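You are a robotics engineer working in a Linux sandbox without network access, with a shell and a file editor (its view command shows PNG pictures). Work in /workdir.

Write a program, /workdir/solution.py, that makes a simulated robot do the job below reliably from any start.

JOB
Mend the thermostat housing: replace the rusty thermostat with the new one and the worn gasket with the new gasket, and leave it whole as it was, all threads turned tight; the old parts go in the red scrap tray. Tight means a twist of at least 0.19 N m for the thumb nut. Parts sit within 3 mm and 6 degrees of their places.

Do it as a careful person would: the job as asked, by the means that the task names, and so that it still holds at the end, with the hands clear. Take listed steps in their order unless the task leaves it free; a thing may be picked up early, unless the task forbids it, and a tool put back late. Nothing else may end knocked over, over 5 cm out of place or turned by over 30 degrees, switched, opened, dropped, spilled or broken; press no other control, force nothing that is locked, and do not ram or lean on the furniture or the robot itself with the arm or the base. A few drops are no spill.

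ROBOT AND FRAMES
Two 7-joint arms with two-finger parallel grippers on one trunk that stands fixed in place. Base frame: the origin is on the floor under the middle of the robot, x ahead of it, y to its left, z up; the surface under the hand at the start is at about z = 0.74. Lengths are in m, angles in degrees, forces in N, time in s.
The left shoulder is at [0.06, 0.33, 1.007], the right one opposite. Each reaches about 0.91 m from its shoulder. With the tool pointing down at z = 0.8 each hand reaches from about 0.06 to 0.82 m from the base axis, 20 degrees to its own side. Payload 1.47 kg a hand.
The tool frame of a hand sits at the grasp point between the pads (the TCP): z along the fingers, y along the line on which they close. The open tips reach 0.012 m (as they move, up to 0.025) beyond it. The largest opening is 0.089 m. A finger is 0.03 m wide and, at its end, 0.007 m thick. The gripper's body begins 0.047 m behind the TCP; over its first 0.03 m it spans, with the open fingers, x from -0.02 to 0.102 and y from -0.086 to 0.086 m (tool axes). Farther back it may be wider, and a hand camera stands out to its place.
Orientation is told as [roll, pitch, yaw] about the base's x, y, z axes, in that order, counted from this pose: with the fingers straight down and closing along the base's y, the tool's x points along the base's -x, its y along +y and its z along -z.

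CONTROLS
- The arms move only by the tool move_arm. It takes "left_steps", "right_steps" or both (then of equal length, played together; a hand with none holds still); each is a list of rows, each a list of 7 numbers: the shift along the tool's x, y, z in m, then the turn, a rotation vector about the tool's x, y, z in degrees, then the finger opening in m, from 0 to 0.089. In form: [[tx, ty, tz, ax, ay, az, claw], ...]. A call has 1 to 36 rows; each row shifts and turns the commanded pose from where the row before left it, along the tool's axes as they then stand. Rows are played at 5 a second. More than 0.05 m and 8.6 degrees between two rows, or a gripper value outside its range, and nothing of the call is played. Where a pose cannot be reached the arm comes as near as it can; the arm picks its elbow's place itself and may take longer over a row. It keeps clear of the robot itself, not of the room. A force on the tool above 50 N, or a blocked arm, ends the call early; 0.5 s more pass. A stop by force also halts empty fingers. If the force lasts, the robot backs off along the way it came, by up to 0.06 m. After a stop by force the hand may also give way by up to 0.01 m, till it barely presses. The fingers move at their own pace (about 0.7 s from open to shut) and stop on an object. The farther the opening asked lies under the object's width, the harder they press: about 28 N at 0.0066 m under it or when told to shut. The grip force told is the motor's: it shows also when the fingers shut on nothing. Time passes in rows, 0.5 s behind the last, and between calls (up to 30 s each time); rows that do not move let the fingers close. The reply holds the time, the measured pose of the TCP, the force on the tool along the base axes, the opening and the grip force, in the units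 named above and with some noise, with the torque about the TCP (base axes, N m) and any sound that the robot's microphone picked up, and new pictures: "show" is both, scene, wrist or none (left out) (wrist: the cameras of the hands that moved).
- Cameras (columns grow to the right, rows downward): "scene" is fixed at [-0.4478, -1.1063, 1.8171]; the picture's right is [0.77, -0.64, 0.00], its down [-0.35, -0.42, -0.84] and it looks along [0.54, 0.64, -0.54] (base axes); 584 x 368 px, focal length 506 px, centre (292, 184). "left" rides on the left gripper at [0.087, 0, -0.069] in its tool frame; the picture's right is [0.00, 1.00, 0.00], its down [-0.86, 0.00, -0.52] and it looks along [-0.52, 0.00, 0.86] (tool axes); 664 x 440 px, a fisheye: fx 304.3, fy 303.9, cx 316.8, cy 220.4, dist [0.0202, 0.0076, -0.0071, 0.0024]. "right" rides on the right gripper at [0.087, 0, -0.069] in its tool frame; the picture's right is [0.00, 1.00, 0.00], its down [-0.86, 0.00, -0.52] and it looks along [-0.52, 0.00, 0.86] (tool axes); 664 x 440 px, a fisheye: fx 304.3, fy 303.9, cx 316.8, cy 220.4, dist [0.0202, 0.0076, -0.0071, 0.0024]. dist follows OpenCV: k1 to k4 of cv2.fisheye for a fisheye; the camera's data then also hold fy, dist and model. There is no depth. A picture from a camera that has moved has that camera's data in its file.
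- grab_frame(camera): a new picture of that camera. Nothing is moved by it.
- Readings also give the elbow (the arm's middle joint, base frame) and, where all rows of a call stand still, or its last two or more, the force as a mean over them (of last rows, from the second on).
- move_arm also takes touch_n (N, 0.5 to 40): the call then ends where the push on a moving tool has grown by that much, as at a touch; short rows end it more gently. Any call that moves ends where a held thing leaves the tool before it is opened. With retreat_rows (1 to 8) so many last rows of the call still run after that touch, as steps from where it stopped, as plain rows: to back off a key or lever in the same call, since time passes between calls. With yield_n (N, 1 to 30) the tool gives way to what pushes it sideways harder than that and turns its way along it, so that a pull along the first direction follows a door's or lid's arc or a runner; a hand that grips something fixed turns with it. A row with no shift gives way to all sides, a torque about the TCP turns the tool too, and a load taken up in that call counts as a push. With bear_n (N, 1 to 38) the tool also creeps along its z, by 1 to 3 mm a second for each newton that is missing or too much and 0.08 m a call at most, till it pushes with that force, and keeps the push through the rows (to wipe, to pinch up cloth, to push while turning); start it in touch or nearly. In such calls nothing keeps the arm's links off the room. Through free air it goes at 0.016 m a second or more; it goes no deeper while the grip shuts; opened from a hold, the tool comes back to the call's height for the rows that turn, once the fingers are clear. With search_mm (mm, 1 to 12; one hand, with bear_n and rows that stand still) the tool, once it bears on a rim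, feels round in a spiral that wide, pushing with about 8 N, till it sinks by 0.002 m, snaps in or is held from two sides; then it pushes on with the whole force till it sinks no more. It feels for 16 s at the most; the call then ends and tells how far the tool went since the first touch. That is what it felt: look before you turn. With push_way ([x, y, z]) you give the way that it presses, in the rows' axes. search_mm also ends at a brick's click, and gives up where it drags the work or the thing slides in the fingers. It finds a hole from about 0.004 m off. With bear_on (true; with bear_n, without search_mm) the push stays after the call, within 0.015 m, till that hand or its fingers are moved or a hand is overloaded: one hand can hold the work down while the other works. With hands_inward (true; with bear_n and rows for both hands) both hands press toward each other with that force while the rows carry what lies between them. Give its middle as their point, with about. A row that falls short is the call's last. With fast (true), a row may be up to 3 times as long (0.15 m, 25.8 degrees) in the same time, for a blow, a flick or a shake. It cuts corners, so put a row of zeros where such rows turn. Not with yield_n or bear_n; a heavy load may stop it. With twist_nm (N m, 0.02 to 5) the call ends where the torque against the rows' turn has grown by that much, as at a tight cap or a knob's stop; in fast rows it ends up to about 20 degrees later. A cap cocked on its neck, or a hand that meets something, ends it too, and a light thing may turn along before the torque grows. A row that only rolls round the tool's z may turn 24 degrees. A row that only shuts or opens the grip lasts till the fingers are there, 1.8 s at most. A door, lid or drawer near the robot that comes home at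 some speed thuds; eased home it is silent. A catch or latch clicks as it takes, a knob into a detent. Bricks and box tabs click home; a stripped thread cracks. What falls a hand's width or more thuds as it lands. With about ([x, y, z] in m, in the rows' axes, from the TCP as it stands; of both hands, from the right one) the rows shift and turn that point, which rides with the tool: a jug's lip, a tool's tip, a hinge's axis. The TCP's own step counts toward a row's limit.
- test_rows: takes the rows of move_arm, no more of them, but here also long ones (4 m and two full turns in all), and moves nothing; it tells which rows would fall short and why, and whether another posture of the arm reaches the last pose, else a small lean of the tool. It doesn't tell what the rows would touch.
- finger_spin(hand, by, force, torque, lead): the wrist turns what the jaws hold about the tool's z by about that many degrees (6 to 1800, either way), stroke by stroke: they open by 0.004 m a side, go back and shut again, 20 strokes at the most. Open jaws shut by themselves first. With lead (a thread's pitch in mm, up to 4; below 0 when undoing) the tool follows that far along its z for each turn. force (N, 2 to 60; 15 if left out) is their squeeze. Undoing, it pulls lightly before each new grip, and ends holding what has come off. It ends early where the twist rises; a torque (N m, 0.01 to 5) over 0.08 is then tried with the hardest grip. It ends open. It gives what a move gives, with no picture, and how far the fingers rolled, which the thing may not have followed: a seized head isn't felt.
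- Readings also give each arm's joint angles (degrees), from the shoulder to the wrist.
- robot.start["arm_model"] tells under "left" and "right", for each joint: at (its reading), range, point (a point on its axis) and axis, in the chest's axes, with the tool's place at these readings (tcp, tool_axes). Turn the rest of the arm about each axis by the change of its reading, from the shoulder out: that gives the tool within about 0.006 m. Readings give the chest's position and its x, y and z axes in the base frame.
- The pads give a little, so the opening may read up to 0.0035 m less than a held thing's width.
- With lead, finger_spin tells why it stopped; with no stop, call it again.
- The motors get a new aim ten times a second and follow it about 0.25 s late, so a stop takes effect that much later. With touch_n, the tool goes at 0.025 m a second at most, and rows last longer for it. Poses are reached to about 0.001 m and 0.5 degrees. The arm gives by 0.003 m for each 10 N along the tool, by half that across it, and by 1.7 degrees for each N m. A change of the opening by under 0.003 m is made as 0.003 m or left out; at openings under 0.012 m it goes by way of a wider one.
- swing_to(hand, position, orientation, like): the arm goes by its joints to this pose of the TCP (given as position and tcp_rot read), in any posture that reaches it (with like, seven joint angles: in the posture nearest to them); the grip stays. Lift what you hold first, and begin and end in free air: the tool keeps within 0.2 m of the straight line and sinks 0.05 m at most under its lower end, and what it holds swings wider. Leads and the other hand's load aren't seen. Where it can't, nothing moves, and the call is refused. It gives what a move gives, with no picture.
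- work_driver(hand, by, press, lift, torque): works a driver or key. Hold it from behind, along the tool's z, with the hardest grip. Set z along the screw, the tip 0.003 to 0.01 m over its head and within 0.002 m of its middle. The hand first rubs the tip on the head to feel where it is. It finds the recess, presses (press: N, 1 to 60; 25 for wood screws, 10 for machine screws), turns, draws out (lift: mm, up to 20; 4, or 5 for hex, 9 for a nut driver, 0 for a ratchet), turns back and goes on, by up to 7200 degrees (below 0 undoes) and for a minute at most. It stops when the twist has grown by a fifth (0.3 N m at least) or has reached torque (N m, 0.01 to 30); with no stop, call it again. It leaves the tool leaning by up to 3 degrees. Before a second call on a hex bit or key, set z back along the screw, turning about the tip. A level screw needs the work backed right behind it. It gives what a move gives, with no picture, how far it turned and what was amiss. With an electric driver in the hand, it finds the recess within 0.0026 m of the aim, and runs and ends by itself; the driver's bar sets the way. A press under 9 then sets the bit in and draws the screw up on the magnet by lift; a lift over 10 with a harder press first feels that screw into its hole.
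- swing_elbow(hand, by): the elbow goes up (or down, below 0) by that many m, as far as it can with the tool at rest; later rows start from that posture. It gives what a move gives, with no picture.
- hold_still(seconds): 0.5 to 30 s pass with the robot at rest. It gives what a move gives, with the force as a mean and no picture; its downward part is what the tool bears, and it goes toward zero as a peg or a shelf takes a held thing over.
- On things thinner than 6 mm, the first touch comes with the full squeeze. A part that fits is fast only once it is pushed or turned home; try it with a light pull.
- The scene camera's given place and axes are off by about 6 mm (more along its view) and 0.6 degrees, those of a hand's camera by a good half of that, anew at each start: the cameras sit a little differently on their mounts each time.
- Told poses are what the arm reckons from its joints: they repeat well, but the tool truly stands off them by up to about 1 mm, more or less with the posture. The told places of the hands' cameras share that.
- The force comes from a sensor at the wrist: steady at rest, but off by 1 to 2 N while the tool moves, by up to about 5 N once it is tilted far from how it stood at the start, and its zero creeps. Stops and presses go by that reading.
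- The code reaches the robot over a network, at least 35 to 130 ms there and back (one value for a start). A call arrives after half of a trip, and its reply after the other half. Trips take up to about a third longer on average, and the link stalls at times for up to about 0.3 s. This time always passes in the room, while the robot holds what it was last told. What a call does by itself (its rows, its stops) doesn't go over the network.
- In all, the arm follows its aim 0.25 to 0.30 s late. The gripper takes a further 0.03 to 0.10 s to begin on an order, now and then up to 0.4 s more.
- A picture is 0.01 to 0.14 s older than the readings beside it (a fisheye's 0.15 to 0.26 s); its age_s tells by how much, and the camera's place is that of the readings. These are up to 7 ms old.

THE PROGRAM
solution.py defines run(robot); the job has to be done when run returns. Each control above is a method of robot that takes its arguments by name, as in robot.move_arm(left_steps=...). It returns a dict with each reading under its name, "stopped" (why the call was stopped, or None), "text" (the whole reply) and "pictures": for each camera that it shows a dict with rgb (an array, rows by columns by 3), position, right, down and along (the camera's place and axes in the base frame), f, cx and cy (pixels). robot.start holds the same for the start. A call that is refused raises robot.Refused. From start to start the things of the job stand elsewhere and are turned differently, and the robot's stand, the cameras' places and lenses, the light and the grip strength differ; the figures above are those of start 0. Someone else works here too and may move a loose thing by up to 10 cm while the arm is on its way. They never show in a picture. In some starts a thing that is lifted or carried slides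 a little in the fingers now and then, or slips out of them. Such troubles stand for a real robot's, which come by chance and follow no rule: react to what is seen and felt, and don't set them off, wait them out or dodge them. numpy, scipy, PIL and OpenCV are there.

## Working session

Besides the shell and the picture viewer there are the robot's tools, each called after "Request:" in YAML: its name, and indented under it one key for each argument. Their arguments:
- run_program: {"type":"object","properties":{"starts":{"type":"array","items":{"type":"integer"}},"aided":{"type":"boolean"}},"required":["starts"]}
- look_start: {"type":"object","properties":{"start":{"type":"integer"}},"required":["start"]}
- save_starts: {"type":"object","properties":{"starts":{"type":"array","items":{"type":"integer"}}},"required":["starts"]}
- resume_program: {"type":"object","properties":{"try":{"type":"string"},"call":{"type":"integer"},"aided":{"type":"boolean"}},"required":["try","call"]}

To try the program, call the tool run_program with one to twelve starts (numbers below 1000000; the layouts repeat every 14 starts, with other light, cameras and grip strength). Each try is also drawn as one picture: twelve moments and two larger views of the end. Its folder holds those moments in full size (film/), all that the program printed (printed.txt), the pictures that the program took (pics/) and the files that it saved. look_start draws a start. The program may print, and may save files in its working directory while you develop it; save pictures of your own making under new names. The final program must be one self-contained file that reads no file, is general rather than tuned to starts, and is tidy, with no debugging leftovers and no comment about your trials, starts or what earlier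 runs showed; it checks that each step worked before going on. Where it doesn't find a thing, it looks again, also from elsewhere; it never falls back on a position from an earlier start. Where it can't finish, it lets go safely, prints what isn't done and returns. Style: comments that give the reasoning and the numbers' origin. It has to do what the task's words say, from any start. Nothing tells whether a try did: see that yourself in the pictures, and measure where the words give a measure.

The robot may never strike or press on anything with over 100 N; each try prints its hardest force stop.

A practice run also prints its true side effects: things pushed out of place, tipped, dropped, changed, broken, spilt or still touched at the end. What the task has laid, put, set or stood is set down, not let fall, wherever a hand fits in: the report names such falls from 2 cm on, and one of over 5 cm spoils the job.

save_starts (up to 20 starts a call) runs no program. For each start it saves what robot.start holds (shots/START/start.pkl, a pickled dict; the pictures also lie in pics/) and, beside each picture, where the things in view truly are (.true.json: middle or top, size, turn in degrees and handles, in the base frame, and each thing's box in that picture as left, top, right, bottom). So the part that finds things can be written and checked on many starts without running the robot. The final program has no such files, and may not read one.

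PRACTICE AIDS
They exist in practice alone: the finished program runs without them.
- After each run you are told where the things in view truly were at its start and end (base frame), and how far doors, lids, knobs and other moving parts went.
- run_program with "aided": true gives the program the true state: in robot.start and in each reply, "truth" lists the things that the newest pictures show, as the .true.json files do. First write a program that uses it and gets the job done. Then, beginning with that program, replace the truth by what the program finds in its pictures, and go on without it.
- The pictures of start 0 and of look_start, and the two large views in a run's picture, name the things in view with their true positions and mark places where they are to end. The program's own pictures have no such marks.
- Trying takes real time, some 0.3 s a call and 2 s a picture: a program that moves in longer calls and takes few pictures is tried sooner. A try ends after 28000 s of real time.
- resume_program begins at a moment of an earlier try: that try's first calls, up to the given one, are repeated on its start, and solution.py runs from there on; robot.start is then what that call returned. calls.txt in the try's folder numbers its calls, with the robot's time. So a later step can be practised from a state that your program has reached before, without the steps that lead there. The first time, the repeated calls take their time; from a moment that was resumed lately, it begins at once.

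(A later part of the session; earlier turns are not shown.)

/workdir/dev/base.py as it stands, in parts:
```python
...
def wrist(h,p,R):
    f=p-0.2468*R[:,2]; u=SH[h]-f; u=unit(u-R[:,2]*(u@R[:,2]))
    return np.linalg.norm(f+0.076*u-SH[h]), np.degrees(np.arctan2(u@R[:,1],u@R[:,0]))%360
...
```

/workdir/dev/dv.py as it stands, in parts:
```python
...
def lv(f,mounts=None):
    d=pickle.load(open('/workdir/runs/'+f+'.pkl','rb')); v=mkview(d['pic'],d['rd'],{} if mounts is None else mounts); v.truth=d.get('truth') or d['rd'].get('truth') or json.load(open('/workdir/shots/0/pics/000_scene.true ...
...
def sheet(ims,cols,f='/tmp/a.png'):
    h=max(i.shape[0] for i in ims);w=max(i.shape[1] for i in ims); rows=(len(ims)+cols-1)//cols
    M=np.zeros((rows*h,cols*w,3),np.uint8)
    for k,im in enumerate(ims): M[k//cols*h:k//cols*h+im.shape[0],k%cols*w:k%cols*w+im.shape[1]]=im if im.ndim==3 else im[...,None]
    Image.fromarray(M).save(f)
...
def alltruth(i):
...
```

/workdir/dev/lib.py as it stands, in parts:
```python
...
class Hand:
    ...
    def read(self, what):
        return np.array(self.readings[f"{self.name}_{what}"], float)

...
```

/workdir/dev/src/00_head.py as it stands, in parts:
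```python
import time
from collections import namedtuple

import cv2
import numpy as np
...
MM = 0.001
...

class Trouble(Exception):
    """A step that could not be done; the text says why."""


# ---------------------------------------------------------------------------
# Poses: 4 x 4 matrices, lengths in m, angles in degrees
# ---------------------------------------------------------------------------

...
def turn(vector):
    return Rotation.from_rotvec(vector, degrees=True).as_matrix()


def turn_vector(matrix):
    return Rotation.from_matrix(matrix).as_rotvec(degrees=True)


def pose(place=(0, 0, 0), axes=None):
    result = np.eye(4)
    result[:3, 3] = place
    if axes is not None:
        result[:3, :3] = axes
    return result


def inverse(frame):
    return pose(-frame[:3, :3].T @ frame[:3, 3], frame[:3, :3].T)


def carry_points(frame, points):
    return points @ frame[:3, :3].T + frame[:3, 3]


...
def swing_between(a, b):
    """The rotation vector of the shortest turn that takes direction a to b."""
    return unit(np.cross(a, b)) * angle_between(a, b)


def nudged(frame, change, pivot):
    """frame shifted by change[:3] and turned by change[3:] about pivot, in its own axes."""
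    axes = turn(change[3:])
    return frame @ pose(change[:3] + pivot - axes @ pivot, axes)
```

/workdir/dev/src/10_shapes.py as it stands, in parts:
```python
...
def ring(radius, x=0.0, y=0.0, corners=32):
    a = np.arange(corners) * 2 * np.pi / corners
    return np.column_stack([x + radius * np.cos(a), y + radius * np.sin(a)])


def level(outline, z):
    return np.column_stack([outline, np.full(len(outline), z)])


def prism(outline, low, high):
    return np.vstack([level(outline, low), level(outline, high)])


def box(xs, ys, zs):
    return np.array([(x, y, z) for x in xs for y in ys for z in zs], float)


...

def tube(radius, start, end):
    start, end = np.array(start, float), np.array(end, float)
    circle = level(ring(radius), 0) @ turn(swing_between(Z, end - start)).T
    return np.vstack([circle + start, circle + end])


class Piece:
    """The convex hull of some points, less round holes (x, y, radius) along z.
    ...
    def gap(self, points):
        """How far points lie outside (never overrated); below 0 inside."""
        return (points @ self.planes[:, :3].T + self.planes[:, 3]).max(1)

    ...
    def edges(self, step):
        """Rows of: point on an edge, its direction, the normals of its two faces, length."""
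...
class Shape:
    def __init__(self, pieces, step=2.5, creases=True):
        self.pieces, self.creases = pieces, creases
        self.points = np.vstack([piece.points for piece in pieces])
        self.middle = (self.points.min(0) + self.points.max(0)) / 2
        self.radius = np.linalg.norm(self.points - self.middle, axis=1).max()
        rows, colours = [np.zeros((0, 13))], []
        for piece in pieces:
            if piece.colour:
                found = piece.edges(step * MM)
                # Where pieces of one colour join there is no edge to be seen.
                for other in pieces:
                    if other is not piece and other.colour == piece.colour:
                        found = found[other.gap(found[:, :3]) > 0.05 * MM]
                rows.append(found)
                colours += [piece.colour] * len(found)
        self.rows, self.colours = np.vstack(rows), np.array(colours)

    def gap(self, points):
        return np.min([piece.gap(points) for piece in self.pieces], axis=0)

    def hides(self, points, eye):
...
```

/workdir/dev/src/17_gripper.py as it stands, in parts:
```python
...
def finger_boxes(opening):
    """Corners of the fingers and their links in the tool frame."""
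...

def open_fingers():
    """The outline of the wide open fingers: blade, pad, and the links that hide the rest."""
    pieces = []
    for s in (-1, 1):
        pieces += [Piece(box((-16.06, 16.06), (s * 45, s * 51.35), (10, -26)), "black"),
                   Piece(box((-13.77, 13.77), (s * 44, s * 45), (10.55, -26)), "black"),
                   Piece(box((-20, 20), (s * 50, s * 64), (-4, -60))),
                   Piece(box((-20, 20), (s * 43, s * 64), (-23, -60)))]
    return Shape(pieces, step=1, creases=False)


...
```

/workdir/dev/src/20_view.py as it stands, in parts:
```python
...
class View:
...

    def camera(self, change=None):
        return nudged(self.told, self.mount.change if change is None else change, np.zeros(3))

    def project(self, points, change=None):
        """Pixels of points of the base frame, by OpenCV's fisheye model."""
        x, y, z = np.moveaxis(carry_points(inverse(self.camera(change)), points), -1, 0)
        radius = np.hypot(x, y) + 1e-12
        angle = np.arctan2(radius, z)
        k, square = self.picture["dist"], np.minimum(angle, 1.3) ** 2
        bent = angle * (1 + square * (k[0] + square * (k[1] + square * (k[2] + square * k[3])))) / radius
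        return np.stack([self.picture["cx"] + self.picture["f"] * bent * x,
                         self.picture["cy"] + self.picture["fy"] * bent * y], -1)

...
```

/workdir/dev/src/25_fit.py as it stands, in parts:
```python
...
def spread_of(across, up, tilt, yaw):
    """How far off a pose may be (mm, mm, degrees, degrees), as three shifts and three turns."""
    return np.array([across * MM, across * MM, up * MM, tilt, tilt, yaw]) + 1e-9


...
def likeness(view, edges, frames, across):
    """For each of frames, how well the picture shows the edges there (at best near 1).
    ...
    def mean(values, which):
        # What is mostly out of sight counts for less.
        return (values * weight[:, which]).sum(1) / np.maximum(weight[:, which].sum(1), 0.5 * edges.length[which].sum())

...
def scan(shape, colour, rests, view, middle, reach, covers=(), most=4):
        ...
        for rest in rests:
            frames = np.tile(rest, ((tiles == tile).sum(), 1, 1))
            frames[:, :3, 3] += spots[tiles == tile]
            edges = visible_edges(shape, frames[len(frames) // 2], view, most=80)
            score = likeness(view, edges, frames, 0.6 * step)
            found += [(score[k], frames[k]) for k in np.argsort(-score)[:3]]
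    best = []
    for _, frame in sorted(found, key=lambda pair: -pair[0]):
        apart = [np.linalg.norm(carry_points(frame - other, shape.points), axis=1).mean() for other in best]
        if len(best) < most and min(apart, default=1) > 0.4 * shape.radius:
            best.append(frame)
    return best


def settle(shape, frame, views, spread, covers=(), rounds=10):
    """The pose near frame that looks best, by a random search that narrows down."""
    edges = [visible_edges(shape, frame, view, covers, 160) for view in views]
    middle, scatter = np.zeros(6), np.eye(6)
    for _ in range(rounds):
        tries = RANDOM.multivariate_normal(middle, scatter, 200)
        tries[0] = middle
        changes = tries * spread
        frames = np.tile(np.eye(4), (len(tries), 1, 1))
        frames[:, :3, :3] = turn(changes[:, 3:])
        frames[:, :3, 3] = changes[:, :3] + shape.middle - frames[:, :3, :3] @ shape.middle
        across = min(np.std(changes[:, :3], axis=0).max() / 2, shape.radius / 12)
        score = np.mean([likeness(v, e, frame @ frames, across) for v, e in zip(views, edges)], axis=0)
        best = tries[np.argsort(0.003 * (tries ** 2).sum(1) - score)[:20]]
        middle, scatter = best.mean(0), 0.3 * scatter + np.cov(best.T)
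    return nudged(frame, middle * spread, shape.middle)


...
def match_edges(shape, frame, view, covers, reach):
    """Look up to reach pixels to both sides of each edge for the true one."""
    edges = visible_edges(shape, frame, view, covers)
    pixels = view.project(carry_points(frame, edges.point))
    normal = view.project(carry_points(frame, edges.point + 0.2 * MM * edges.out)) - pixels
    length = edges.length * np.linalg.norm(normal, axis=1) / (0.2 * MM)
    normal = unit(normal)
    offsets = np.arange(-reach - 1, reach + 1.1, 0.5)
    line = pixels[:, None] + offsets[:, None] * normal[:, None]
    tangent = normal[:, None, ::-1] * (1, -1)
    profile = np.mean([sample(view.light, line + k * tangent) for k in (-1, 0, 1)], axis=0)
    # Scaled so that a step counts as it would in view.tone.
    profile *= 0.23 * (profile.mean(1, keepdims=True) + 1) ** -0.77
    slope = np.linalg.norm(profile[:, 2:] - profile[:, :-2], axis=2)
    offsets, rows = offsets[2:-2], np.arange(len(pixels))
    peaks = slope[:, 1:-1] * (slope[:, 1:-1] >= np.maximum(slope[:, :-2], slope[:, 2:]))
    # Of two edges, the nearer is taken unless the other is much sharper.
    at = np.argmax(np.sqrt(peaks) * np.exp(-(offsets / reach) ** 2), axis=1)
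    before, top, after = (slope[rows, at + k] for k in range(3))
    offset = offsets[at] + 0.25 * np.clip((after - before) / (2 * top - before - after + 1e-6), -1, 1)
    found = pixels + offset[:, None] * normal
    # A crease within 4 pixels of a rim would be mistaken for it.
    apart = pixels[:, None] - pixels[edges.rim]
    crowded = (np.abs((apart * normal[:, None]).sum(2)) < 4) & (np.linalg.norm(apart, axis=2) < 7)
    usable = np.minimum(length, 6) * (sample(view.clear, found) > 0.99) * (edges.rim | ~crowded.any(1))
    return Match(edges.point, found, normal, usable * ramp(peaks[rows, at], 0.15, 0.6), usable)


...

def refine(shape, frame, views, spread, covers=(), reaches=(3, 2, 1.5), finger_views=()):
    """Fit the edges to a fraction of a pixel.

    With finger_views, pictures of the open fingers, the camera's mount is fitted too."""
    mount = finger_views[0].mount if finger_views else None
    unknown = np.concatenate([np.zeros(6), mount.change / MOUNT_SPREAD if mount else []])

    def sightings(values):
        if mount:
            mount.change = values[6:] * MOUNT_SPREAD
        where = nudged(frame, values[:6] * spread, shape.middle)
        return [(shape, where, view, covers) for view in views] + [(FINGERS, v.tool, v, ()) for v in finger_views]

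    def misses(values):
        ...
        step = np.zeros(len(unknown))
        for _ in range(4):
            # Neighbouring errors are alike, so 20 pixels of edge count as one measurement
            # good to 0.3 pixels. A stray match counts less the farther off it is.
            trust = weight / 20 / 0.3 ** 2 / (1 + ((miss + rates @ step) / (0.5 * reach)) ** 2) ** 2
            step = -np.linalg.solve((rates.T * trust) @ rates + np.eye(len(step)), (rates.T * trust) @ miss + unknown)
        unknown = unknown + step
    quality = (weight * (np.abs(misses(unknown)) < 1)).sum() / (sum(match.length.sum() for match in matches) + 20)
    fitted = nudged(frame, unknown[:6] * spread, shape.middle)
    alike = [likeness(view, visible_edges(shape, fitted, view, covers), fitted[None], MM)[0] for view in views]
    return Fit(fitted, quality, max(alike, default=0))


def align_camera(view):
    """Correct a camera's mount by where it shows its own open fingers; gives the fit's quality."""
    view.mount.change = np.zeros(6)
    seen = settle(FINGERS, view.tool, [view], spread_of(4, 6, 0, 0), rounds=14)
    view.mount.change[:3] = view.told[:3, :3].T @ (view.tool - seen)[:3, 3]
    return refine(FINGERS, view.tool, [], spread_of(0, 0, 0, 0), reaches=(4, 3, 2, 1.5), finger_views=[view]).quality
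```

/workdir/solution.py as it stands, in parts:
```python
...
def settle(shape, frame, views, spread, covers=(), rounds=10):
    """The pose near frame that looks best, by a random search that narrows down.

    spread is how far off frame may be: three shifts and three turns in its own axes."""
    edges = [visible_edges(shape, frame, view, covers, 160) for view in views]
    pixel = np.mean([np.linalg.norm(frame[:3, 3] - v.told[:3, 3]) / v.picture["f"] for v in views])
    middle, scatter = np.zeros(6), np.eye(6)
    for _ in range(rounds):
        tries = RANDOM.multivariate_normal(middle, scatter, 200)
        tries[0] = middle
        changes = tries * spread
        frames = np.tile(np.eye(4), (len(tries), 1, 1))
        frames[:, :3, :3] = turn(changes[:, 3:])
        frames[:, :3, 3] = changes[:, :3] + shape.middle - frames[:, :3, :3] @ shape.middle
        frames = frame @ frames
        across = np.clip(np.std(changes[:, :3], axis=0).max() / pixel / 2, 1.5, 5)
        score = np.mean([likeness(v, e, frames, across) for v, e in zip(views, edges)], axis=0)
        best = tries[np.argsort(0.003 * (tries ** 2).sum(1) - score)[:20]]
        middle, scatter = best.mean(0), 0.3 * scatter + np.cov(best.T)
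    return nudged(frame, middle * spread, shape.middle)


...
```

```bash
cd /workdir; cat dev/devtail.py dev/dv.py dev/t12.py
```

```text
# ===== development only =====
import pickle
np.set_printoptions(suppress=True,precision=2,linewidth=200)
class Spy:
    def __init__(s,robot):
        s.r=robot; s.start=robot.start; s.Refused=robot.Refused; s.rd=dict(robot.start); s.n=0; s.T={}; s.tag=''; s.note(robot.start)
    def note(s,rep):
        seen={}
        for t in rep.get('truth',[]) or []:
            if 'centre' in t: seen.setdefault(t['name'],[]).append(t)
        s.T.update(seen)
    def __getattr__(s,name):
        f=getattr(s.r,name)
        def g(**kw):
            rep=f(**kw); s.n+=1; s.rd.update(rep); s.note(rep)
            for c,pic in (rep.get('pictures') or {}).items():
                if c!='scene' and (kw.get('show') or name=='grab_frame'):
                    pickle.dump({'pic':pic,'truth':rep.get('truth'),'rd':{k:v for k,v in s.rd.items() if k not in('pictures','arm_model','truth')}},open(f'{s.n:03d}{c[0]}_{s.tag}.pkl','wb'))
            return rep
        return g
import pickle,json,glob,sys
from lib import *
import lib
from PIL import Image
np.set_printoptions(suppress=True,precision=2,linewidth=170)
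R0=np.diag([-1.,1.,-1.])
def rot(rpy): return Rotation.from_euler('xyz',rpy,degrees=True).as_matrix()@R0
def mkview(pic,rd,mounts,h=None):
    if h is None: h=min(('left','right'),key=lambda h:np.linalg.norm(np.array(rd[h+'_position'])-pic['position']))
    tool=pose(rd[h+'_position'],rot(rd[h+'_tcp_rot']))
    if h not in mounts: mounts[h]=Mount(pic,tool); mounts[h].place=np.array([0.087,0,-0.069])
    v=View(pic,mounts[h],tool,rd[h+'_width']); v.h=h; v.rd=rd
    return v
def lv(f,mounts=None):
    d=pickle.load(open('/workdir/runs/'+f+'.pkl','rb')); v=mkview(d['pic'],d['rd'],{} if mounts is None else mounts); v.truth=d.get('truth') or d['rd'].get('truth') or json.load(open('/workdir/shots/0/pics/000_scene.true.json'))['things']; v.name=f; return v
def startviews(i,mounts=None):
    s=pickle.load(open(f'/workdir/shots/{i}/start.pkl','rb')); mounts={} if mounts is None else mounts; out=[]
    for h in('left','right'):
        v=mkview(s['pictures'][h],s,mounts,h); v.truth=json.load(open(f'/workdir/shots/{i}/pics/000_{h}.true.json'))['things']; v.name=f'{i}{h}'; out.append(v)
    return out
def tru(v,name): return [t for t in v.truth if t['name']==name and 'centre' in t]
def overlay(v,items,zoom=3,half=110,centre=None,gain=1.3):
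    if centre is None: centre=v.project(carry_points(items[0][1],items[0][0].middle))
    M=np.array([[zoom,0,zoom*(half-centre[0])],[0,zoom,zoom*(half-centre[1])]],float); n=int(2*half*zoom)
    im=cv2.warpAffine(np.clip(v.picture['rgb']*float(gain),0,255).astype(np.uint8),M,(n,n),flags=cv2.INTER_CUBIC)
    for k,(sh,fr) in enumerate(items):
        eye=v.camera()[:3,3]; e=sh.seen_from(carry_points(inverse(fr),eye)); P=carry_points(fr,e.point); ok=np.ones(len(P),bool)
        for s2,f2 in items:
            if f2 is not fr: ok&=~s2.hides(carry_points(inverse(f2),P),carry_points(inverse(f2),eye))
        uv=v.project(P[ok]); c=sample(v.clear,uv)>0.5 if len(uv) else []
        for (x,y),r,cl in zip(uv@M[:,:2].T+M[:,2],e.rim[ok],c):
            if abs(x)<5000 and abs(y)<5000: cv2.circle(im,(int(x*16),int(y*16)),14,((255,255,0) if r else (255,0,255)) if cl else (255,0,0),-1,cv2.LINE_AA,4)
    cv2.putText(im,getattr(v,'name',''),(5,15),0,0.5,(255,255,255),1)
    return im
def sheet(ims,cols,f='/tmp/a.png'):
    h=max(i.shape[0] for i in ims);w=max(i.shape[1] for i in ims); rows=(len(ims)+cols-1)//cols
    M=np.zeros((rows*h,cols*w,3),np.uint8)
    for k,im in enumerate(ims): M[k//cols*h:k//cols*h+im.shape[0],k%cols*w:k%cols*w+im.shape[1]]=im if im.ndim==3 else im[...,None]
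    Image.fromarray(M).save(f)
def hpose(v):
    t=tru(v,'worn gasket')[0]['centre']; return pose([t[0],t[1],BENCH])
def up(fr,z,y=0): return fr@pose([0,y*MM,z*MM])
def closed(H): return [(gasket_shape('rust'),up(H,64)),(OUTLET,up(H,68)),(NUT,up(H,78,54)),(NUT,up(H,78,-54))]

def cal(st):
    MC=pickle.load(open('/workdir/dev/mounts.pkl','rb')); out={}
    for h in('left','right'):
        m=Mount.__new__(Mount); m.place=np.array([0.087,0,-0.069]); m.change=MC[st][h].copy(); out[h]=m
    return out
def lc(f): return lv(f,cal(int(f.split('/')[0].split('start')[1])))
def names(pat): return [f[14:-4] for f in sorted(glob.glob('/workdir/runs/'+pat+'.pkl'))]
def alltruth(i):
    T={}
    for c in('scene','left','right'):
        for t in json.load(open(f'/workdir/shots/{i}/pics/000_{c}.true.json'))['things']:
            if 'centre' in t or 'top' in t: T[t['name']]=t
    for n in names(f'01[23]_start{i%14}/*'):
        for t in pickle.load(open('/workdir/runs/'+n+'.pkl','rb'))['truth'] or []:
            if 'centre' in t or 'top' in t: T.setdefault(t['name'],t)
    return T
def calibrated_start(i):
    out=[]
    for v in startviews(i):
        align_camera(View(v.picture,v.mount,v.tool,None)); u=View(v.picture,v.mount,v.tool,0.089); u.name=v.name; u.truth=v.truth; u.h=v.h; out.append(u)
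    return out
from dv import *
def yaws(a,b,step=8): return [pose(axes=turn(Z*y)) for y in np.arange(a,b,step)]
G=gasket_shape('blue'); TH=thermostat_shape('grey','brass')
for i in range(14):
    T=alltruth(i); vs=calibrated_start(i); print('start',i)
    for name,sh,col,rests,sp in(('worn gasket',HOUSING,'black',yaws(0,180),spread_of(8,0,0,5)),('thermostat leaflet',LEAFLET,'grey',yaws(-60,61),spread_of(20,0,0,5)),('red scrap tray',TRAY,'red',yaws(0,180),spread_of(8,0,0,5)),
            ('new gasket',G,'blue',[shifted(r,Z*0.006) for r in yaws(0,180,10)],spread_of(5,6,8,6)),('new thermostat',TH,'brass',yaws(0,180,30),spread_of(3,0,0,20))):
        t=T[name]; c=np.array(t.get('centre',t.get('top'))); t0=time.time(); res=[]
        for v in vs:
            for fr in scan(sh,col,rests,v,(0.65,0),0.7):
                f=refine(sh,settle(sh,fr,[v],sp),[v],sp); res.append((f.quality,f.likeness,v.h[0],np.linalg.norm((carry_points(f.frame,sh.middle)-c)[:2])*1e3))
        res.sort(key=lambda r:-r[0]*r[1])
        print('  %-18s %.1fs'%(name,time.time()-t0),' | '.join('%.2f %.2f %s %.0f'%r for r in res[:5]))
```

```bash
cd /workdir; cat solution.py | tail -80; ls runs; cat shots/0/pics/000_scene.true.json | head -c 3500
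```

```text
    def read(self, what):
        return np.array(self.readings[f"{self.name}_{what}"], float)

    def tool(self):
        axes = Rotation.from_euler("xyz", self.read("tcp_rot"), degrees=True).as_matrix()
        return pose(self.read("position"), axes @ DOWN)

    def call(self, control, **options):
        reply = getattr(self.robot, control)(**options)
        self.readings.update(reply)
        return reply

    def play(self, rows, **options):
        """Play rows (shift, turn and, if it differs from the present one, opening); True if stopped early."""
        steps = [[float(value) for value in (*row, self.opening)[:7]] for row in rows]
        stopped = self.call("move_arm", **{f"{self.name}_steps": steps}, **options)["stopped"]
        if stopped:
            self.aim = self.tool()
        else:
            for row in steps:
                self.aim = self.aim @ pose(row[:3], turn(row[3:6]))
        return bool(stopped)

    def rows_to(self, goal, step=0.03):
        change = inverse(self.aim) @ goal
        shift, spin = change[:3, 3], turn_vector(change[:3, :3])
        count = max(1, int(np.ceil(max(np.linalg.norm(shift) / step, np.linalg.norm(spin) / 8))))
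        return [(*(turn(-spin * k / count) @ shift / count), *(spin / count)) for k in range(count)]

    def swing(self, goal, joints):
        angles = Rotation.from_matrix(goal[:3, :3] @ DOWN).as_euler("xyz", degrees=True)
        reply = self.call("swing_to", hand=self.name, position=goal[:3, 3].tolist(),
                          orientation=angles.tolist(), like=joints.tolist())
        self.aim = self.tool() if reply["stopped"] else goal
        return bool(reply["stopped"])

    def look(self):
        """A picture. It is up to 0.26 s old, so the arm first gets time to come to rest."""
        self.play([STILL], show="wrist")
        picture = self.readings["pictures"][self.name]
        return View(picture, self.mount, self.tool(), self.read("width"))


# ===== development only =====
import pickle
np.set_printoptions(suppress=True,precision=2,linewidth=200)
class Spy:
    def __init__(s,robot):
        s.r=robot; s.start=robot.start; s.Refused=robot.Refused; s.rd=dict(robot.start); s.n=0; s.T={}; s.tag=''; s.note(robot.start)
    def note(s,rep):
        seen={}
        for t in rep.get('truth',[]) or []:
            if 'centre' in t: seen.setdefault(t['name'],[]).append(t)
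        s.T.update(seen)
    def __getattr__(s,name):
        f=getattr(s.r,name)
        def g(**kw):
            rep=f(**kw); s.n+=1; s.rd.update(rep); s.note(rep)
            for c,pic in (rep.get('pictures') or {}).items():
                if c!='scene' and (kw.get('show') or name=='grab_frame'):
                    pickle.dump({'pic':pic,'truth':rep.get('truth'),'rd':{k:v for k,v in s.rd.items() if k not in('pictures','arm_model','truth')}},open(f'{s.n:03d}{c[0]}_{s.tag}.pkl','wb'))
            return rep
        return g
def run(robot):
    robot=Spy(robot); rd=dict(robot.start); t0=time.time(); T=robot.T
    L,R=Hand(robot,'left',rd),Hand(robot,'right',rd)
    out=open('log.txt','w')
    def sw(h,p,yaw,tilt=(0,0,0)):
        G=pose(p,turn(np.array(tilt,float))@tool_down(p,yaw)[:3,:3]); t1=time.time(); q=h.arm.posture(G); t1=time.time()-t1; t=rd['t']; q0=h.read('joint angles')
        if q is None: print(h.name,p,yaw,'no',file=out); return
        zs=[h.arm.chain(q0+(q-q0)*k)[0][2,3] for k in np.linspace(0,1,9)]
        try: h.swing(G,q)
        except robot.Refused as e: print('refused',e,file=out); return
        e=(h.tool()[:3,3]-G[:3,3])*1000; dt=rd['t']-t; j=h.read('joint angles')
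        h.play([STILL]*2)
        print(h.name,p,yaw,'ik %.3f dt %.1f maxdq %.0f'%(t1,dt,np.abs(q-q0).max()),'q',q.round(),'dj',(j-q).round(1),'e',e,(h.tool()[:3,3]-G[:3,3])*1000,'z',min(zs).round(3),max(zs).round(3),rd['stopped'],file=out)
    sw(R,[0.38,-0.35,1.05],-90)
    for p,y in (([0.6,0.12,1.0],60),([0.6,0.12,1.0],300),([0.45,0.25,0.88],40),([0.45,0.25,0.88],2),([0.45,0.25,0.88],-12),([0.6,0.42,0.88],180),([0.7,0.0,0.96],180),([0.4,0.2,0.9],90),([0.35,0.33,1.05],180)): sw(L,p,y)
    sw(R,[0.8,0.015,0.95],-90,(10,-22,0)); sw(R,[0.5,-0.2,0.9],-90,(0,40,0)); sw(R,[0.5,-0.2,0.9],-90,(40,0,0)); sw(R,[0.34,-0.3,0.9],-200)
    print(rd['text'],file=out)
002_start0
003_start0
004_start0
005_start0
006_start0
007_start0
008_start0
009_start0
010_start0
011_start0
012_start1
012_start2
012_start3
012_start4
013_start0
013_start10
013_start11
013_start12
013_start13
013_start5
013_start6
013_start7
013_start8
013_start9
014_start0
{"time_s": 0.0, "things": [{"name": "new thermostat", "centre": [0.439, -0.057, 0.763], "size": [0.054, 0.054, 0.047], "yaw": 178.0, "tilt": 0, "foot_top_z": [0.74, 0.787], "box": [282, 223, 298, 238]}, {"name": "new gasket", "centre": [0.487, -0.345, 0.746], "size": [0.138, 0.112, 0.012], "yaw": -150.0, "tilt": 0, "foot_top_z": [0.74, 0.752], "box": [343, 260, 380, 289]}, {"name": "water outlet", "centre": [0.65, 0.12, 0.855], "size": [0.138, 0.085, 0.095], "yaw": -90.0, "tilt": 0, "foot_top_z": [0.808, 0.903], "box": [289, 154, 315, 187]}, {"name": "thumb nut", "centre": [0.645, 0.174, 0.834], "size": [0.026, 0.026, 0.032], "yaw": -90.0, "tilt": 0, "foot_top_z": [0.818, 0.85], "box": [289, 162, 296, 172]}, {"name": "thumb nut", "centre": [0.645, 0.066, 0.834], "size": [0.026, 0.026, 0.032], "yaw": -90.0, "tilt": 0, "foot_top_z": [0.818, 0.85],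 "box": [308, 173, 315, 183]}, {"name": "worn gasket", "centre": [0.645, 0.12, 0.81], "size": [0.138, 0.112, 0.012], "yaw": -90.0, "tilt": 0, "foot_top_z": [0.804, 0.816], "box": [289, 171, 315, 187]}, {"name": "red scrap tray", "top": [0.567, 0.419, 0.744], "size": [0.214, 0.144], "yaw": -60.0}, {"name": "red scrap tray", "centre": [0.567, 0.419, 0.752], "size": [0.22, 0.15, 0.024], "yaw": -60.0, "tilt": 0, "foot_top_z": [0.74, 0.764]}, {"name": "ribbed board", "centre": [0.499, -0.25, 0.748], "size": [0.09, 0.084, 0.016], "yaw": -69.0, "tilt": 0, "foot_top_z": [0.74, 0.756], "box": [324, 243, 360, 269]}, {"name": "drilled block", "centre": [0.625, -0.09, 0.756], "size": [0.124, 0.064, 0.032], "yaw": -90.0, "tilt": 0, "foot_top_z": [0.74, 0.772], "box": [318, 202, 355, 232]}]}
```

View /workdir/start0/pics/000_scene.png

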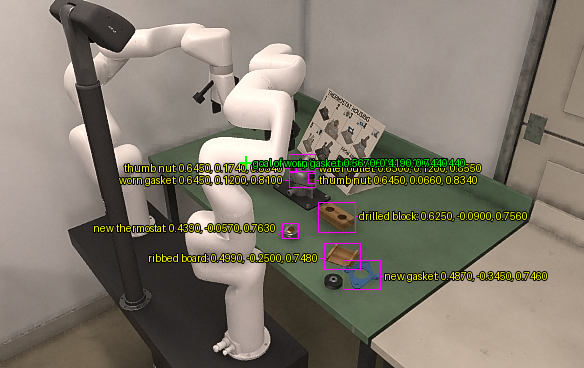

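```bash
cd /workdir; cat dev/base.py; cat dev/t11.py | head -60
```

```text
import numpy as np, cv2, pickle, time
from scipy.spatial.transform import Rotation as Rot
R0=np.diag([-1.,1.,-1.])
def rot(rpy): return Rot.from_euler('xyz',rpy,degrees=True).as_matrix()@R0
def rpy(R): return Rot.from_matrix(R@R0).as_euler('xyz',degrees=True)
def unit(v): v=np.asarray(v,float); return v/np.linalg.norm(v)
def rv2m(v): return Rot.from_rotvec(v,degrees=True).as_matrix()
def m2rv(R): return Rot.from_matrix(R).as_rotvec(degrees=True)
SH={'left':np.array([0.06,0.33,1.007]),'right':np.array([0.06,-0.33,1.007])}
def wrist(h,p,R):
    f=p-0.2468*R[:,2]; u=SH[h]-f; u=unit(u-R[:,2]*(u@R[:,2]))
    return np.linalg.norm(f+0.076*u-SH[h]), np.degrees(np.arctan2(u@R[:,1],u@R[:,0]))%360
class Bot:
    def __init__(s,robot):
        s.r=robot; s.last=robot.start; s.n=0
        s.w={h:(0.089 if robot.start[h+'_width']>0.088 else max(0,robot.start[h+'_width']-(0.01 if robot.start[h+'_gripper_force']>5 else 0))) for h in('left','right')}
        s.rd=dict(robot.start); s.cmd={h:s.pose(h) for h in SH}
    def up(s,rep):
        s.last=rep; s.rd.update(rep); return rep
    def sync(s,h): s.cmd[h]=s.pose(h)
    def pose(s,h): return np.array(s.rd[h+'_position'],float),rot(s.rd[h+'_tcp_rot'])
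    def rows(s,h,p,R,w,step=0.04,astep=8):
        p0,Ra=s.cmd[h]
        ax=np.cross(Ra[:,2],R[:,2]); sw=ax/(np.linalg.norm(ax)+1e-12)*np.degrees(np.arctan2(np.linalg.norm(ax),Ra[:,2]@R[:,2]))
        tw=m2rv((rv2m(sw)@Ra).T@R)[2]
        j7=s.rd[h+'_joint angles'][6]*(1 if h=='left' else -1)+180
        w0=wrist(h,p0,Ra)[1]; w0+=360*round((j7-w0)/360)
        if abs(tw)>3 or np.linalg.norm(p-p0)>0.03:
            tw+=360*round((w0-wrist(h,p,R)[1]-tw)/360)
        n=max(1,int(np.ceil(max(np.linalg.norm(p-p0)/step,np.hypot(np.linalg.norm(sw),tw)/astep))))
        out=[];Rc=Ra
        for i in range(1,n+1):
            Rn=rv2m(sw*i/n)@Ra@rv2m([0,0,tw*i/n])
            out.append([*(Rc.T@((p-p0)/n)),*m2rv(Rc.T@Rn),w]); Rc=Rn
        return [[float(v) for v in r] for r in out]
    def go(s,h,p,R=None,w=None,step=0.04,astep=8,quiet=False,**kw):
        p=np.array(p,float)
        if R is None: R=s.cmd[h][1]
        R=np.array(R,float)
        if R.shape==(3,): R=rot(R)
        if w is not None: s.w[h]=w
        rows=s.rows(h,p,R,s.w[h],step,astep)
        while rows:
            rep=s.up(s.r.move_arm(**{h+'_steps':rows[:36]},**kw)); rows=rows[36:]
            if rep['stopped']: break
        s.cmd[h]=(p,R)
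        q,Q=s.pose(h)
        if not quiet: print('go',h,np.round(p,4),np.round(rpy(R),1),'err',np.round((q-p)*1000,1),np.round(m2rv(Q@R.T),1),'F',rep[h+'_force'],'w',rep[h+'_width'],(rep['stopped'] or '')[:70],'J',rep[h+'_joint angles'],'wr',np.round(wrist(h,p,R),3),rep['t'])
        if rep['stopped'] or 'bear_n' in kw: s.sync(h)
        elif np.linalg.norm(q-p)>0.004:
            print(rep['text']); s.sync(h); raise RuntimeError('short')
        return rep
    def fine(s,h,n=1):
        p,R=s.cmd[h]
        for i in range(n):
            s.sync(h); s.go(h,p,R)
    def grip(s,h,w):
        s.w[h]=w
        rep=s.up(s.r.move_arm(**{h+'_steps':[[0,0,0,0,0,0,w]]}))
        print('grip',h,w,rep[h+'_width'],rep[h+'_gripper_force'],rep[h+'_force'],rep['stopped'])
        return rep
    def hold(s,h,t=0.5):
        rep=s.up(s.r.hold_still(seconds=t)); q,Q=s.pose(h); p,R=s.cmd[h]
        print('hold err',np.round((q-p)*1000,1),np.round(m2rv(Q@R.T),1),rep[h+'_mean force'],rep[h+'_torque'])
    def elbow(s,h,by=0.3):
        try: rep=s.up(s.r.swing_elbow(hand=h,by=by)); print('elbow',rep[h+'_joint angles'],rep[h+'_elbow'],rep[h+'_position'],rep['stopped'],rep['t'])
        except s.r.Refused as e: print('refused',e)
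    def snap(s,h,name):
        rep=s.up(s.r.grab_frame(camera=h))
        pic=rep['pictures'][h]
        pickle.dump({'pic':pic,'truth':rep.get('truth'),'rd':{k:v for k,v in s.rd.items() if k!='pictures'}},open(f'{name}.pkl','wb'))
        return pic
def tr(b,names=('thumb nut',)):
    for t in b.last.get('truth',[]):
        if t['name'] in names: print('   T',t['name'],t.get('centre'),t['yaw'],t.get('tilt'),t.get('foot_top_z'))
def short(rep,h):
    o='right' if h=='left' else 'left'
    print({k:v for k,v in rep.items() if not k.startswith((o,'chest','text','truth','pictures')) and 'elbow' not in k})
from dv import *
MC=pickle.load(open('mounts.pkl','rb')); S6=[1e3,1e3,1e3,1,1,1]
for i in range(14):
    for v in startviews(i):
        t0=time.time(); u=View(v.picture,v.mount,v.tool,None); q=align_camera(u)
        e=''
        if i in MC:
            T=inverse(v.camera(MC[i][v.h])); C=v.camera(); e=[(carry_points(T,carry_points(v.tool,Z*z))-carry_points(inverse(C),carry_points(v.tool,Z*z)))*1e3 for z in(0.02,0.1,0.25)]
        print(v.name,'%.2f'%q,v.mount.change*S6,*e,'%.2f'%(time.time()-t0))
```

```bash
cd /workdir; for d in runs/00[2-9]_start0 runs/01[01]_start0; do echo $d: $(ls $d/*.pkl 2>/dev/null | xargs -n1 basename | tr '\n' ' '); done; ls runs/013_start5; cat runs/008_start0/calls.txt | tail -50 | cut -c1-150
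```

```text
runs/002_start0: a0.pkl blk.pkl card1.pkl card2.pkl card3.pkl g1.pkl g2.pkl g3.pkl h1.pkl h2.pkl h3.pkl h4.pkl h5.pkl rb.pkl t1.pkl t2.pkl t3.pkl
runs/003_start0: a0.pkl a1.pkl a2.pkl a3.pkl a4.pkl a5.pkl a6.pkl n0.pkl n1.pkl n2.pkl n3.pkl n4.pkl
runs/004_start0: n5.pkl n6.pkl n7.pkl
runs/005_start0: i0.pkl i1.pkl i2.pkl i3.pkl i4.pkl i5.pkl i6.pkl i7.pkl o0.pkl o1.pkl o2.pkl o3.pkl o4.pkl o5.pkl p0.pkl p1.pkl p2.pkl p3.pkl p4.pkl p5.pkl p6.pkl
runs/006_start0: i0.pkl i1.pkl i2.pkl i3.pkl i4.pkl i5.pkl i6.pkl i7.pkl o0.pkl o1.pkl o2.pkl o3.pkl o4.pkl o5.pkl p5.pkl p6.pkl
runs/007_start0: e0.pkl e1.pkl e2.pkl g0.pkl g1.pkl g2.pkl g3.pkl g4.pkl g5.pkl g6.pkl g7.pkl n0.pkl n1.pkl n2.pkl n3.pkl n4.pkl n5.pkl n6.pkl n7.pkl n8.pkl n9.pkl t0.pkl t1.pkl t2.pkl t3.pkl t4.pkl t5.pkl t6.pkl
runs/008_start0: g0.pkl g1.pkl g2.pkl g3.pkl g4.pkl g5.pkl g6.pkl g7.pkl n0.pkl n1.pkl n2.pkl n3.pkl n4.pkl o0.pkl o1.pkl o2.pkl o3.pkl o4.pkl o5.pkl
runs/009_start0: a.pkl
runs/010_start0: a.pkl
runs/011_start0:
004l_s0.pkl
009l_c0.pkl
014l_c1.pkl
016l_c2.pkl
023l_c3.pkl
027r_s0.pkl
032r_c0.pkl
037r_c1.pkl
039r_c2.pkl
044r_c3.pkl
048r_g0.pkl
050r_g1.pkl
054r_t0.pkl
calls.txt
film
film.png
pics
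printed.txt
solution.py
185 613.4 s grab_frame
186 615.2 s move_arm
187 615.2 s grab_frame
188 619.0 s move_arm
189 619.1 s grab_frame
190 620.5 s move_arm
191 620.5 s grab_frame
192 627.1 s move_arm
193 627.1 s grab_frame
194 628.1 s move_arm
195 629.1 s move_arm
196 629.1 s grab_frame
197 632.5 s move_arm
198 633.4 s swing_elbow
199 635.6 s move_arm
200 635.7 s grab_frame
201 639.3 s move_arm
202 640.5 s move_arm
203 640.5 s grab_frame
204 641.9 s move_arm
205 643.8 s move_arm
206 643.9 s grab_frame
207 645.1 s move_arm
208 645.1 s grab_frame
209 650.8 s move_arm
210 650.9 s grab_frame
211 651.8 s move_arm
212 653.1 s move_arm
213 653.1 s grab_frame
214 660.5 s move_arm
215 661.7 s move_arm
216 661.8 s grab_frame
217 664.5 s move_arm
218 665.5 s move_arm
219 665.5 s grab_frame
220 667.1 s move_arm
221 669.3 s move_arm
222 669.3 s grab_frame
223 670.9 s move_arm
224 671.0 s grab_frame
225 671.8 s move_arm
226 674.3 s move_arm
227 674.3 s grab_frame
228 675.1 s move_arm
229 676.2 s hold_still
230 677.2 s move_arm
231 678.2 s move_arm
232 679.2 s move_arm
233 679.9 s move_arm
234 681.0 s hold_stillbasename: missing operand
Try 'basename --help' for more information.
```

View /workdir/start0/pics/000_left.png

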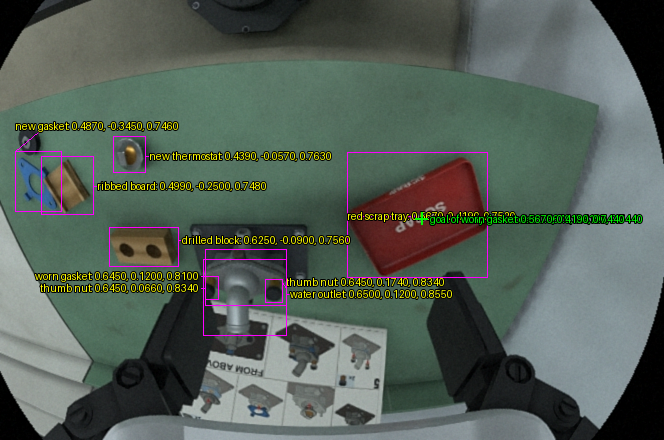

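```bash
cd /workdir/dev; cat > t13.py <<'E'
from dv import *
ims=[]
for n in ['007_start0/e1','007_start0/t2','007_start0/t5','008_start0/g3','008_start0/g6','008_start0/o2','008_start0/o4','008_start0/n1','008_start0/n3']:
    v=lv(n); im=np.clip(v.picture['rgb']*1.3,0,255).astype(np.uint8)[60:400,120:520].copy(); cv2.putText(im,n,(5,15),0,0.5,(255,255,255),1); ims.append(im)
sheet(ims,3)
E
python3 t13.py
```

```text
(no output)
```

View /tmp/a.png

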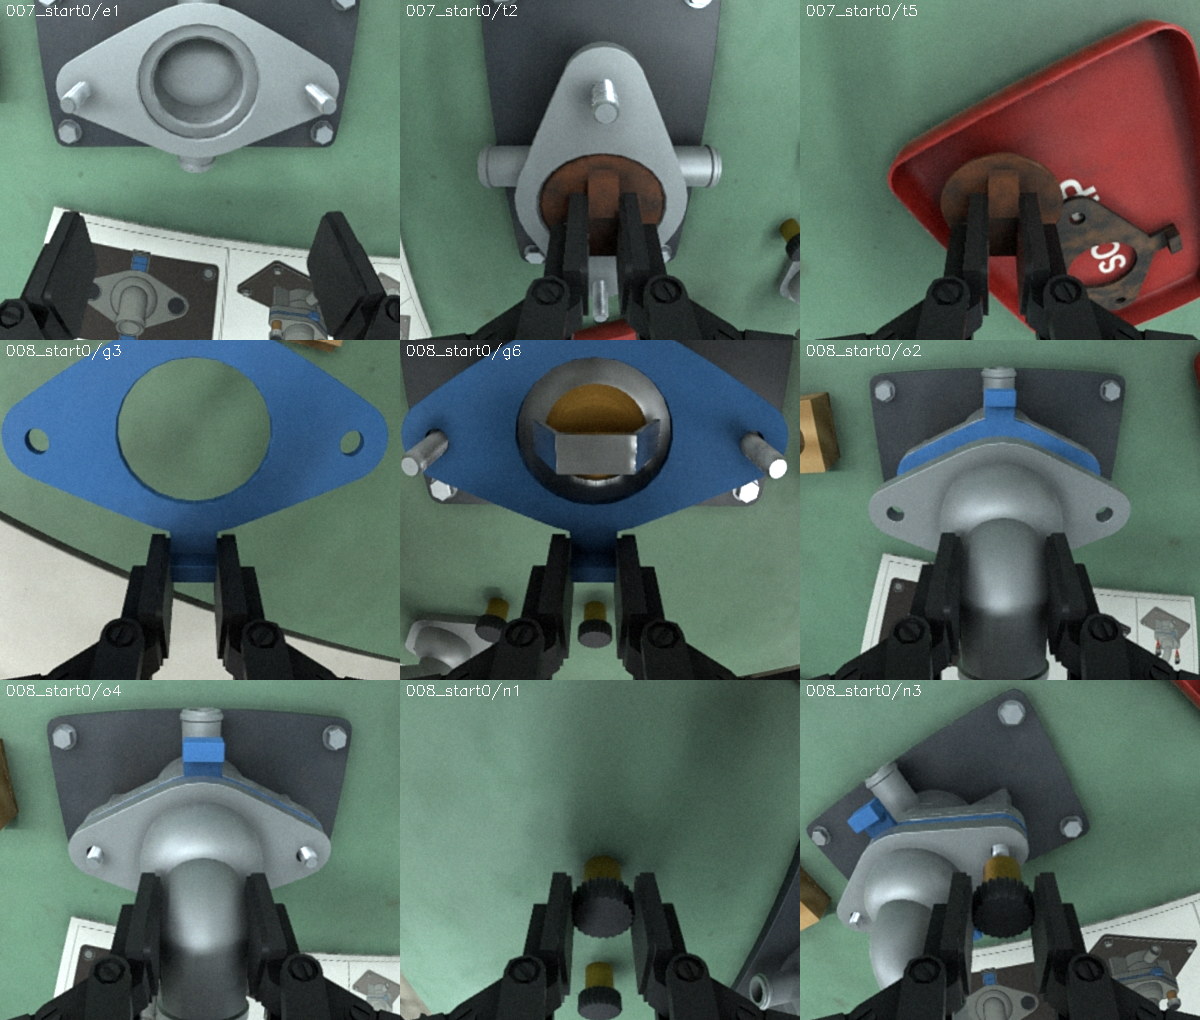

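```bash
cd /workdir/dev && mkdir -p old && cp -r src old/src_v1 && python3 - <<'E'
import re
def sub(f,a,b,n=1):
    s=open(f).read(); assert a in s,(f,a); open(f,'w').write(s.replace(a,b) if n==0 else s.replace(a,b,n))
sub('src/00_head.py','import time\nfrom collections import namedtuple\n','from collections import namedtuple\nfrom functools import lru_cache\n')
sub('src/00_head.py','''class Trouble(Exception):
    """A step that could not be done; the text says why."""
''','''class Trouble(Exception):
    """A step that could not be done; the text says why."""


class Mishap(Trouble):
    """A step that went wrong in a way that another try may mend."""
''')
sub('src/00_head.py','''def nudged(frame, change, pivot):
    """frame shifted by change[:3] and turned by change[3:] about pivot, in its own axes."""
    axes = turn(change[3:])
    return frame @ pose(change[:3] + pivot - axes @ pivot, axes)
''','''def nudged(frame, change, about):
    """frame shifted by change[:3] and turned by change[3:], along and about the axes of `about`."""
    return about @ pose(change[:3], turn(change[3:])) @ inverse(about) @ frame


def spun(yaw, place=(0, 0, 0)):
    return pose(place, turn(Z * yaw))


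def apart(frame, other):
    """How far two poses differ, in m and in degrees."""
    return np.linalg.norm((frame - other)[:3, 3]), np.linalg.norm(turn_vector(frame[:3, :3].T @ other[:3, :3]))
''')
sub('src/10_shapes.py','''def tube(radius, start, end):
    start, end = np.array(start, float), np.array(end, float)
    circle = level(ring(radius), 0) @ turn(swing_between(Z, end - start)).T
    return np.vstack([circle + start, circle + end])


''','')
sub('src/10_shapes.py','''        rows, colours = [np.zeros((0, 13))], []
''','''        self.wire = np.vstack([self.points] + [piece.edges(6 * MM)[:, :3] for piece in pieces])
        rows, colours = [np.zeros((0, 13))], []
''')
sub('src/10_shapes.py','''        return np.min([piece.gap(points) for piece in self.pieces], axis=0)
''','''        """How near the nearest of the points comes; more than 3 cm is told as 3 cm."""
        near = points[np.linalg.norm(points - self.middle, axis=1) < self.radius + 0.03]
        return min(piece.gap(near).min(initial=0.03) for piece in self.pieces)
''')
s=open('src/10_shapes.py').read()
s+='''

def clearance(shape, frame, others):
    """The least gap to others, a list of (shape, frame). Where convex pieces meet, an edge of one enters the other."""
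    gaps = [0.03]
    for other, where in others:
        into = inverse(where) @ frame
        if np.linalg.norm(carry_points(into, shape.middle) - other.middle) < shape.radius + other.radius + 0.03:
            gaps += [other.gap(carry_points(into, shape.wire)), shape.gap(carry_points(inverse(into), other.wire))]
    return min(gaps)
'''
open('src/10_shapes.py','w').write(s)
sub('src/17_gripper.py','''def open_fingers():''','''@lru_cache
def gripper(opening):
    """All that has to be kept clear: fingers, body (as described), camera and wrist."""
    return Shape([Piece(corners / MM) for corners in finger_boxes(opening)]
                 + [Piece(box((-20, 102), (-86, 86), (-47, -77))),
                    Piece(box((-55, 125), (-86, 86), (-77, -130))),
                    Piece(prism(ring(65, corners=8), -300, -130))])


def open_fingers():''')
sub('src/20_view.py','nudged(self.told, self.mount.change if change is None else change, np.zeros(3))','nudged(self.told, self.mount.change, self.told)')
sub('src/20_view.py','def camera(self, change=None):','def camera(self):')
sub('src/20_view.py','def project(self, points, change=None):','def project(self, points):')
sub('src/20_view.py','self.camera(change)','self.camera()')
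f='src/25_fit.py'
sub(f,'''        apart = [np.linalg.norm(carry_points(frame - other, shape.points), axis=1).mean() for other in best]
        if len(best) < most and min(apart, default=1) > 0.4 * shape.radius:''','''        gaps = [np.linalg.norm(carry_points(frame - other, shape.points), axis=1).mean() for other in best]
        if len(best) < most and min(gaps, default=1) > 0.4 * shape.radius:''')
sub(f,'''def settle(shape, frame, views, spread, covers=(), rounds=10):
    """The pose near frame that looks best, by a random search that narrows down."""
''','''def settle(shape, frame, views, spread, covers=(), about=None, rounds=10):
    """The pose near frame that looks best, by a random search that narrows down.

    The spread counts in the axes of `about`, or else in the base's at the shape's middle."""
    about = pose(carry_points(frame, shape.middle)) if about is None else about
''')
sub(f,'''        frames[:, :3, 3] = changes[:, :3] + shape.middle - frames[:, :3, :3] @ shape.middle
''','''        frames[:, :3, 3] = changes[:, :3]
        frames = about @ frames @ inverse(about) @ frame
''')
sub(f,'likeness(v, e, frame @ frames, across)','likeness(v, e, frames, across)')
sub(f,'return nudged(frame, middle * spread, shape.middle)','return nudged(frame, middle * spread, about)')
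sub(f,'''    apart = pixels[:, None] - pixels[edges.rim]
    crowded = (np.abs((apart * normal[:, None]).sum(2)) < 4) & (np.linalg.norm(apart, axis=2) < 7)''','''    to_rim = pixels[:, None] - pixels[edges.rim]
    crowded = (np.abs((to_rim * normal[:, None]).sum(2)) < 4) & (np.linalg.norm(to_rim, axis=2) < 7)''')
sub(f,'def refine(shape, frame, views, spread, covers=(), reaches','def refine(shape, frame, views, spread, covers=(), about=None, reaches')
sub(f,'''    mount = finger_views[0].mount if finger_views else None
''','''    about = pose(carry_points(frame, shape.middle)) if about is None else about
    mount = finger_views[0].mount if finger_views else None
''')
sub(f,'values[:6] * spread, shape.middle)','values[:6] * spread, about)')
sub(f,'unknown[:6] * spread, shape.middle)','unknown[:6] * spread, about)')
sub(f,'spread_of(4, 6, 0, 0), rounds=14)','spread_of(4, 6, 0, 0), about=view.tool, rounds=14)')
E
sed -i 's/^import pickle,json,glob,sys$/import pickle,json,glob,sys,time/' dv.py; ./build.sh; cat > t14.py <<'E'
from dv import *
for i in range(14):
    T=alltruth(i); print(i,' | '.join('%s %s y%.0f t%.0f'%(n[:9],np.array(T[n].get('centre',T[n].get('top'))).round(3)[:2].tolist(),T[n]['yaw'],T[n].get('tilt',0)) for n in('worn gasket','red scrap tray','new gasket','new thermostat','thermostat leaflet')))
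E
python3 t14.py
```

```text
0 worn gask [0.645, 0.12] y-90 t0 | red scrap [0.567, 0.419] y-60 t0 | new gaske [0.487, -0.345] y-150 t0 | new therm [0.439, -0.057] y178 t0 | thermosta [0.91, 0.178] y-103 t0
1 worn gask [0.595, -0.03] y-90 t0 | red scrap [0.586, 0.217] y-69 t0 | new gaske [0.605, -0.451] y163 t12 | new therm [0.668, -0.269] y-130 t0 | thermosta [0.862, -0.04] y-85 t0
2 worn gask [0.645, 0.02] y-90 t0 | red scrap [0.777, 0.227] y-84 t0 | new gaske [0.661, -0.432] y-80 t8 | new therm [0.466, -0.072] y-80 t0 | thermosta [1.029, 0.049] y-86 t0
3 worn gask [0.545, -0.03] y-90 t0 | red scrap [0.575, 0.211] y-126 t0 | new gaske [0.344, -0.305] y22 t12 | new therm [0.647, -0.119] y-93 t0 | thermosta [0.925, -0.106] y-91 t0
4 worn gask [0.595, 0.17] y-90 t0 | red scrap [0.562, 0.42] y-50 t0 | new gaske [0.628, -0.265] y-63 t11 | new therm [0.485, 0.088] y-166 t0 | thermosta [0.869, 0.059] y-98 t0
5 worn gask [0.545, -0.03] y-90 t0 | red scrap [0.61, 0.243] y-72 t0 | new gaske [0.596, -0.473] y90 t10 | new therm [0.611, -0.226] y-79 t0 | thermosta [0.783, -0.155] y-95 t0
6 worn gask [0.645, 0.17] y-90 t0 | red scrap [0.751, 0.452] y-121 t0 | new gaske [0.678, -0.242] y103 t9 | new therm [0.466, 0.053] y147 t0 | thermosta [1.0, 0.04] y-106 t0
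7 worn gask [0.645, 0.17] y-90 t0 | red scrap [0.76, 0.404] y-112 t0 | new gaske [0.761, -0.246] y158 t12 | new therm [0.501, 0.038] y118 t0 | thermosta [1.024, 0.178] y-96 t0
8 worn gask [0.595, 0.07] y-90 t0 | red scrap [0.603, 0.318] y-77 t0 | new gaske [0.733, -0.364] y-59 t8 | new therm [0.41, -0.084] y-2 t0 | thermosta [0.916, 0.037] y-86 t0
9 worn gask [0.595, -0.03] y-90 t0 | red scrap [0.664, 0.199] y-54 t0 | new gaske [0.542, -0.5] y105 t13 | new therm [0.485, -0.355] y122 t0 | thermosta [0.97, -0.102] y-87 t0
10 worn gask [0.695, 0.12] y-90 t0 | red scrap [0.638, 0.387] y-100 t0 | new gaske [0.737, -0.276] y-70 t0 | new therm [0.799, 0.015] y4 t0 | thermosta [1.008, 0.045] y-76 t0
11 worn gask [0.595, 0.02] y-90 t0 | red scrap [0.484, 0.298] y-59 t0 | new gaske [0.556, -0.389] y34 t12 | new therm [0.426, -0.1] y-71 t0 | thermosta [0.883, -0.115] y-75 t0
12 worn gask [0.695, 0.17] y-90 t0 | red scrap [0.643, 0.434] y-104 t0 | new gaske [0.802, -0.241] y39 t13 | new therm [0.449, 0.012] y-144 t0 | thermosta [0.995, 0.118] y-80 t0
13 worn gask [0.645, -0.03] y-90 t0 | red scrap [0.575, 0.235] y-75 t0 | new gaske [0.612, -0.436] y137 t11 | new therm [0.501, -0.192] y-157 t0 | thermosta [0.865, 0.008] y-79 t0
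```

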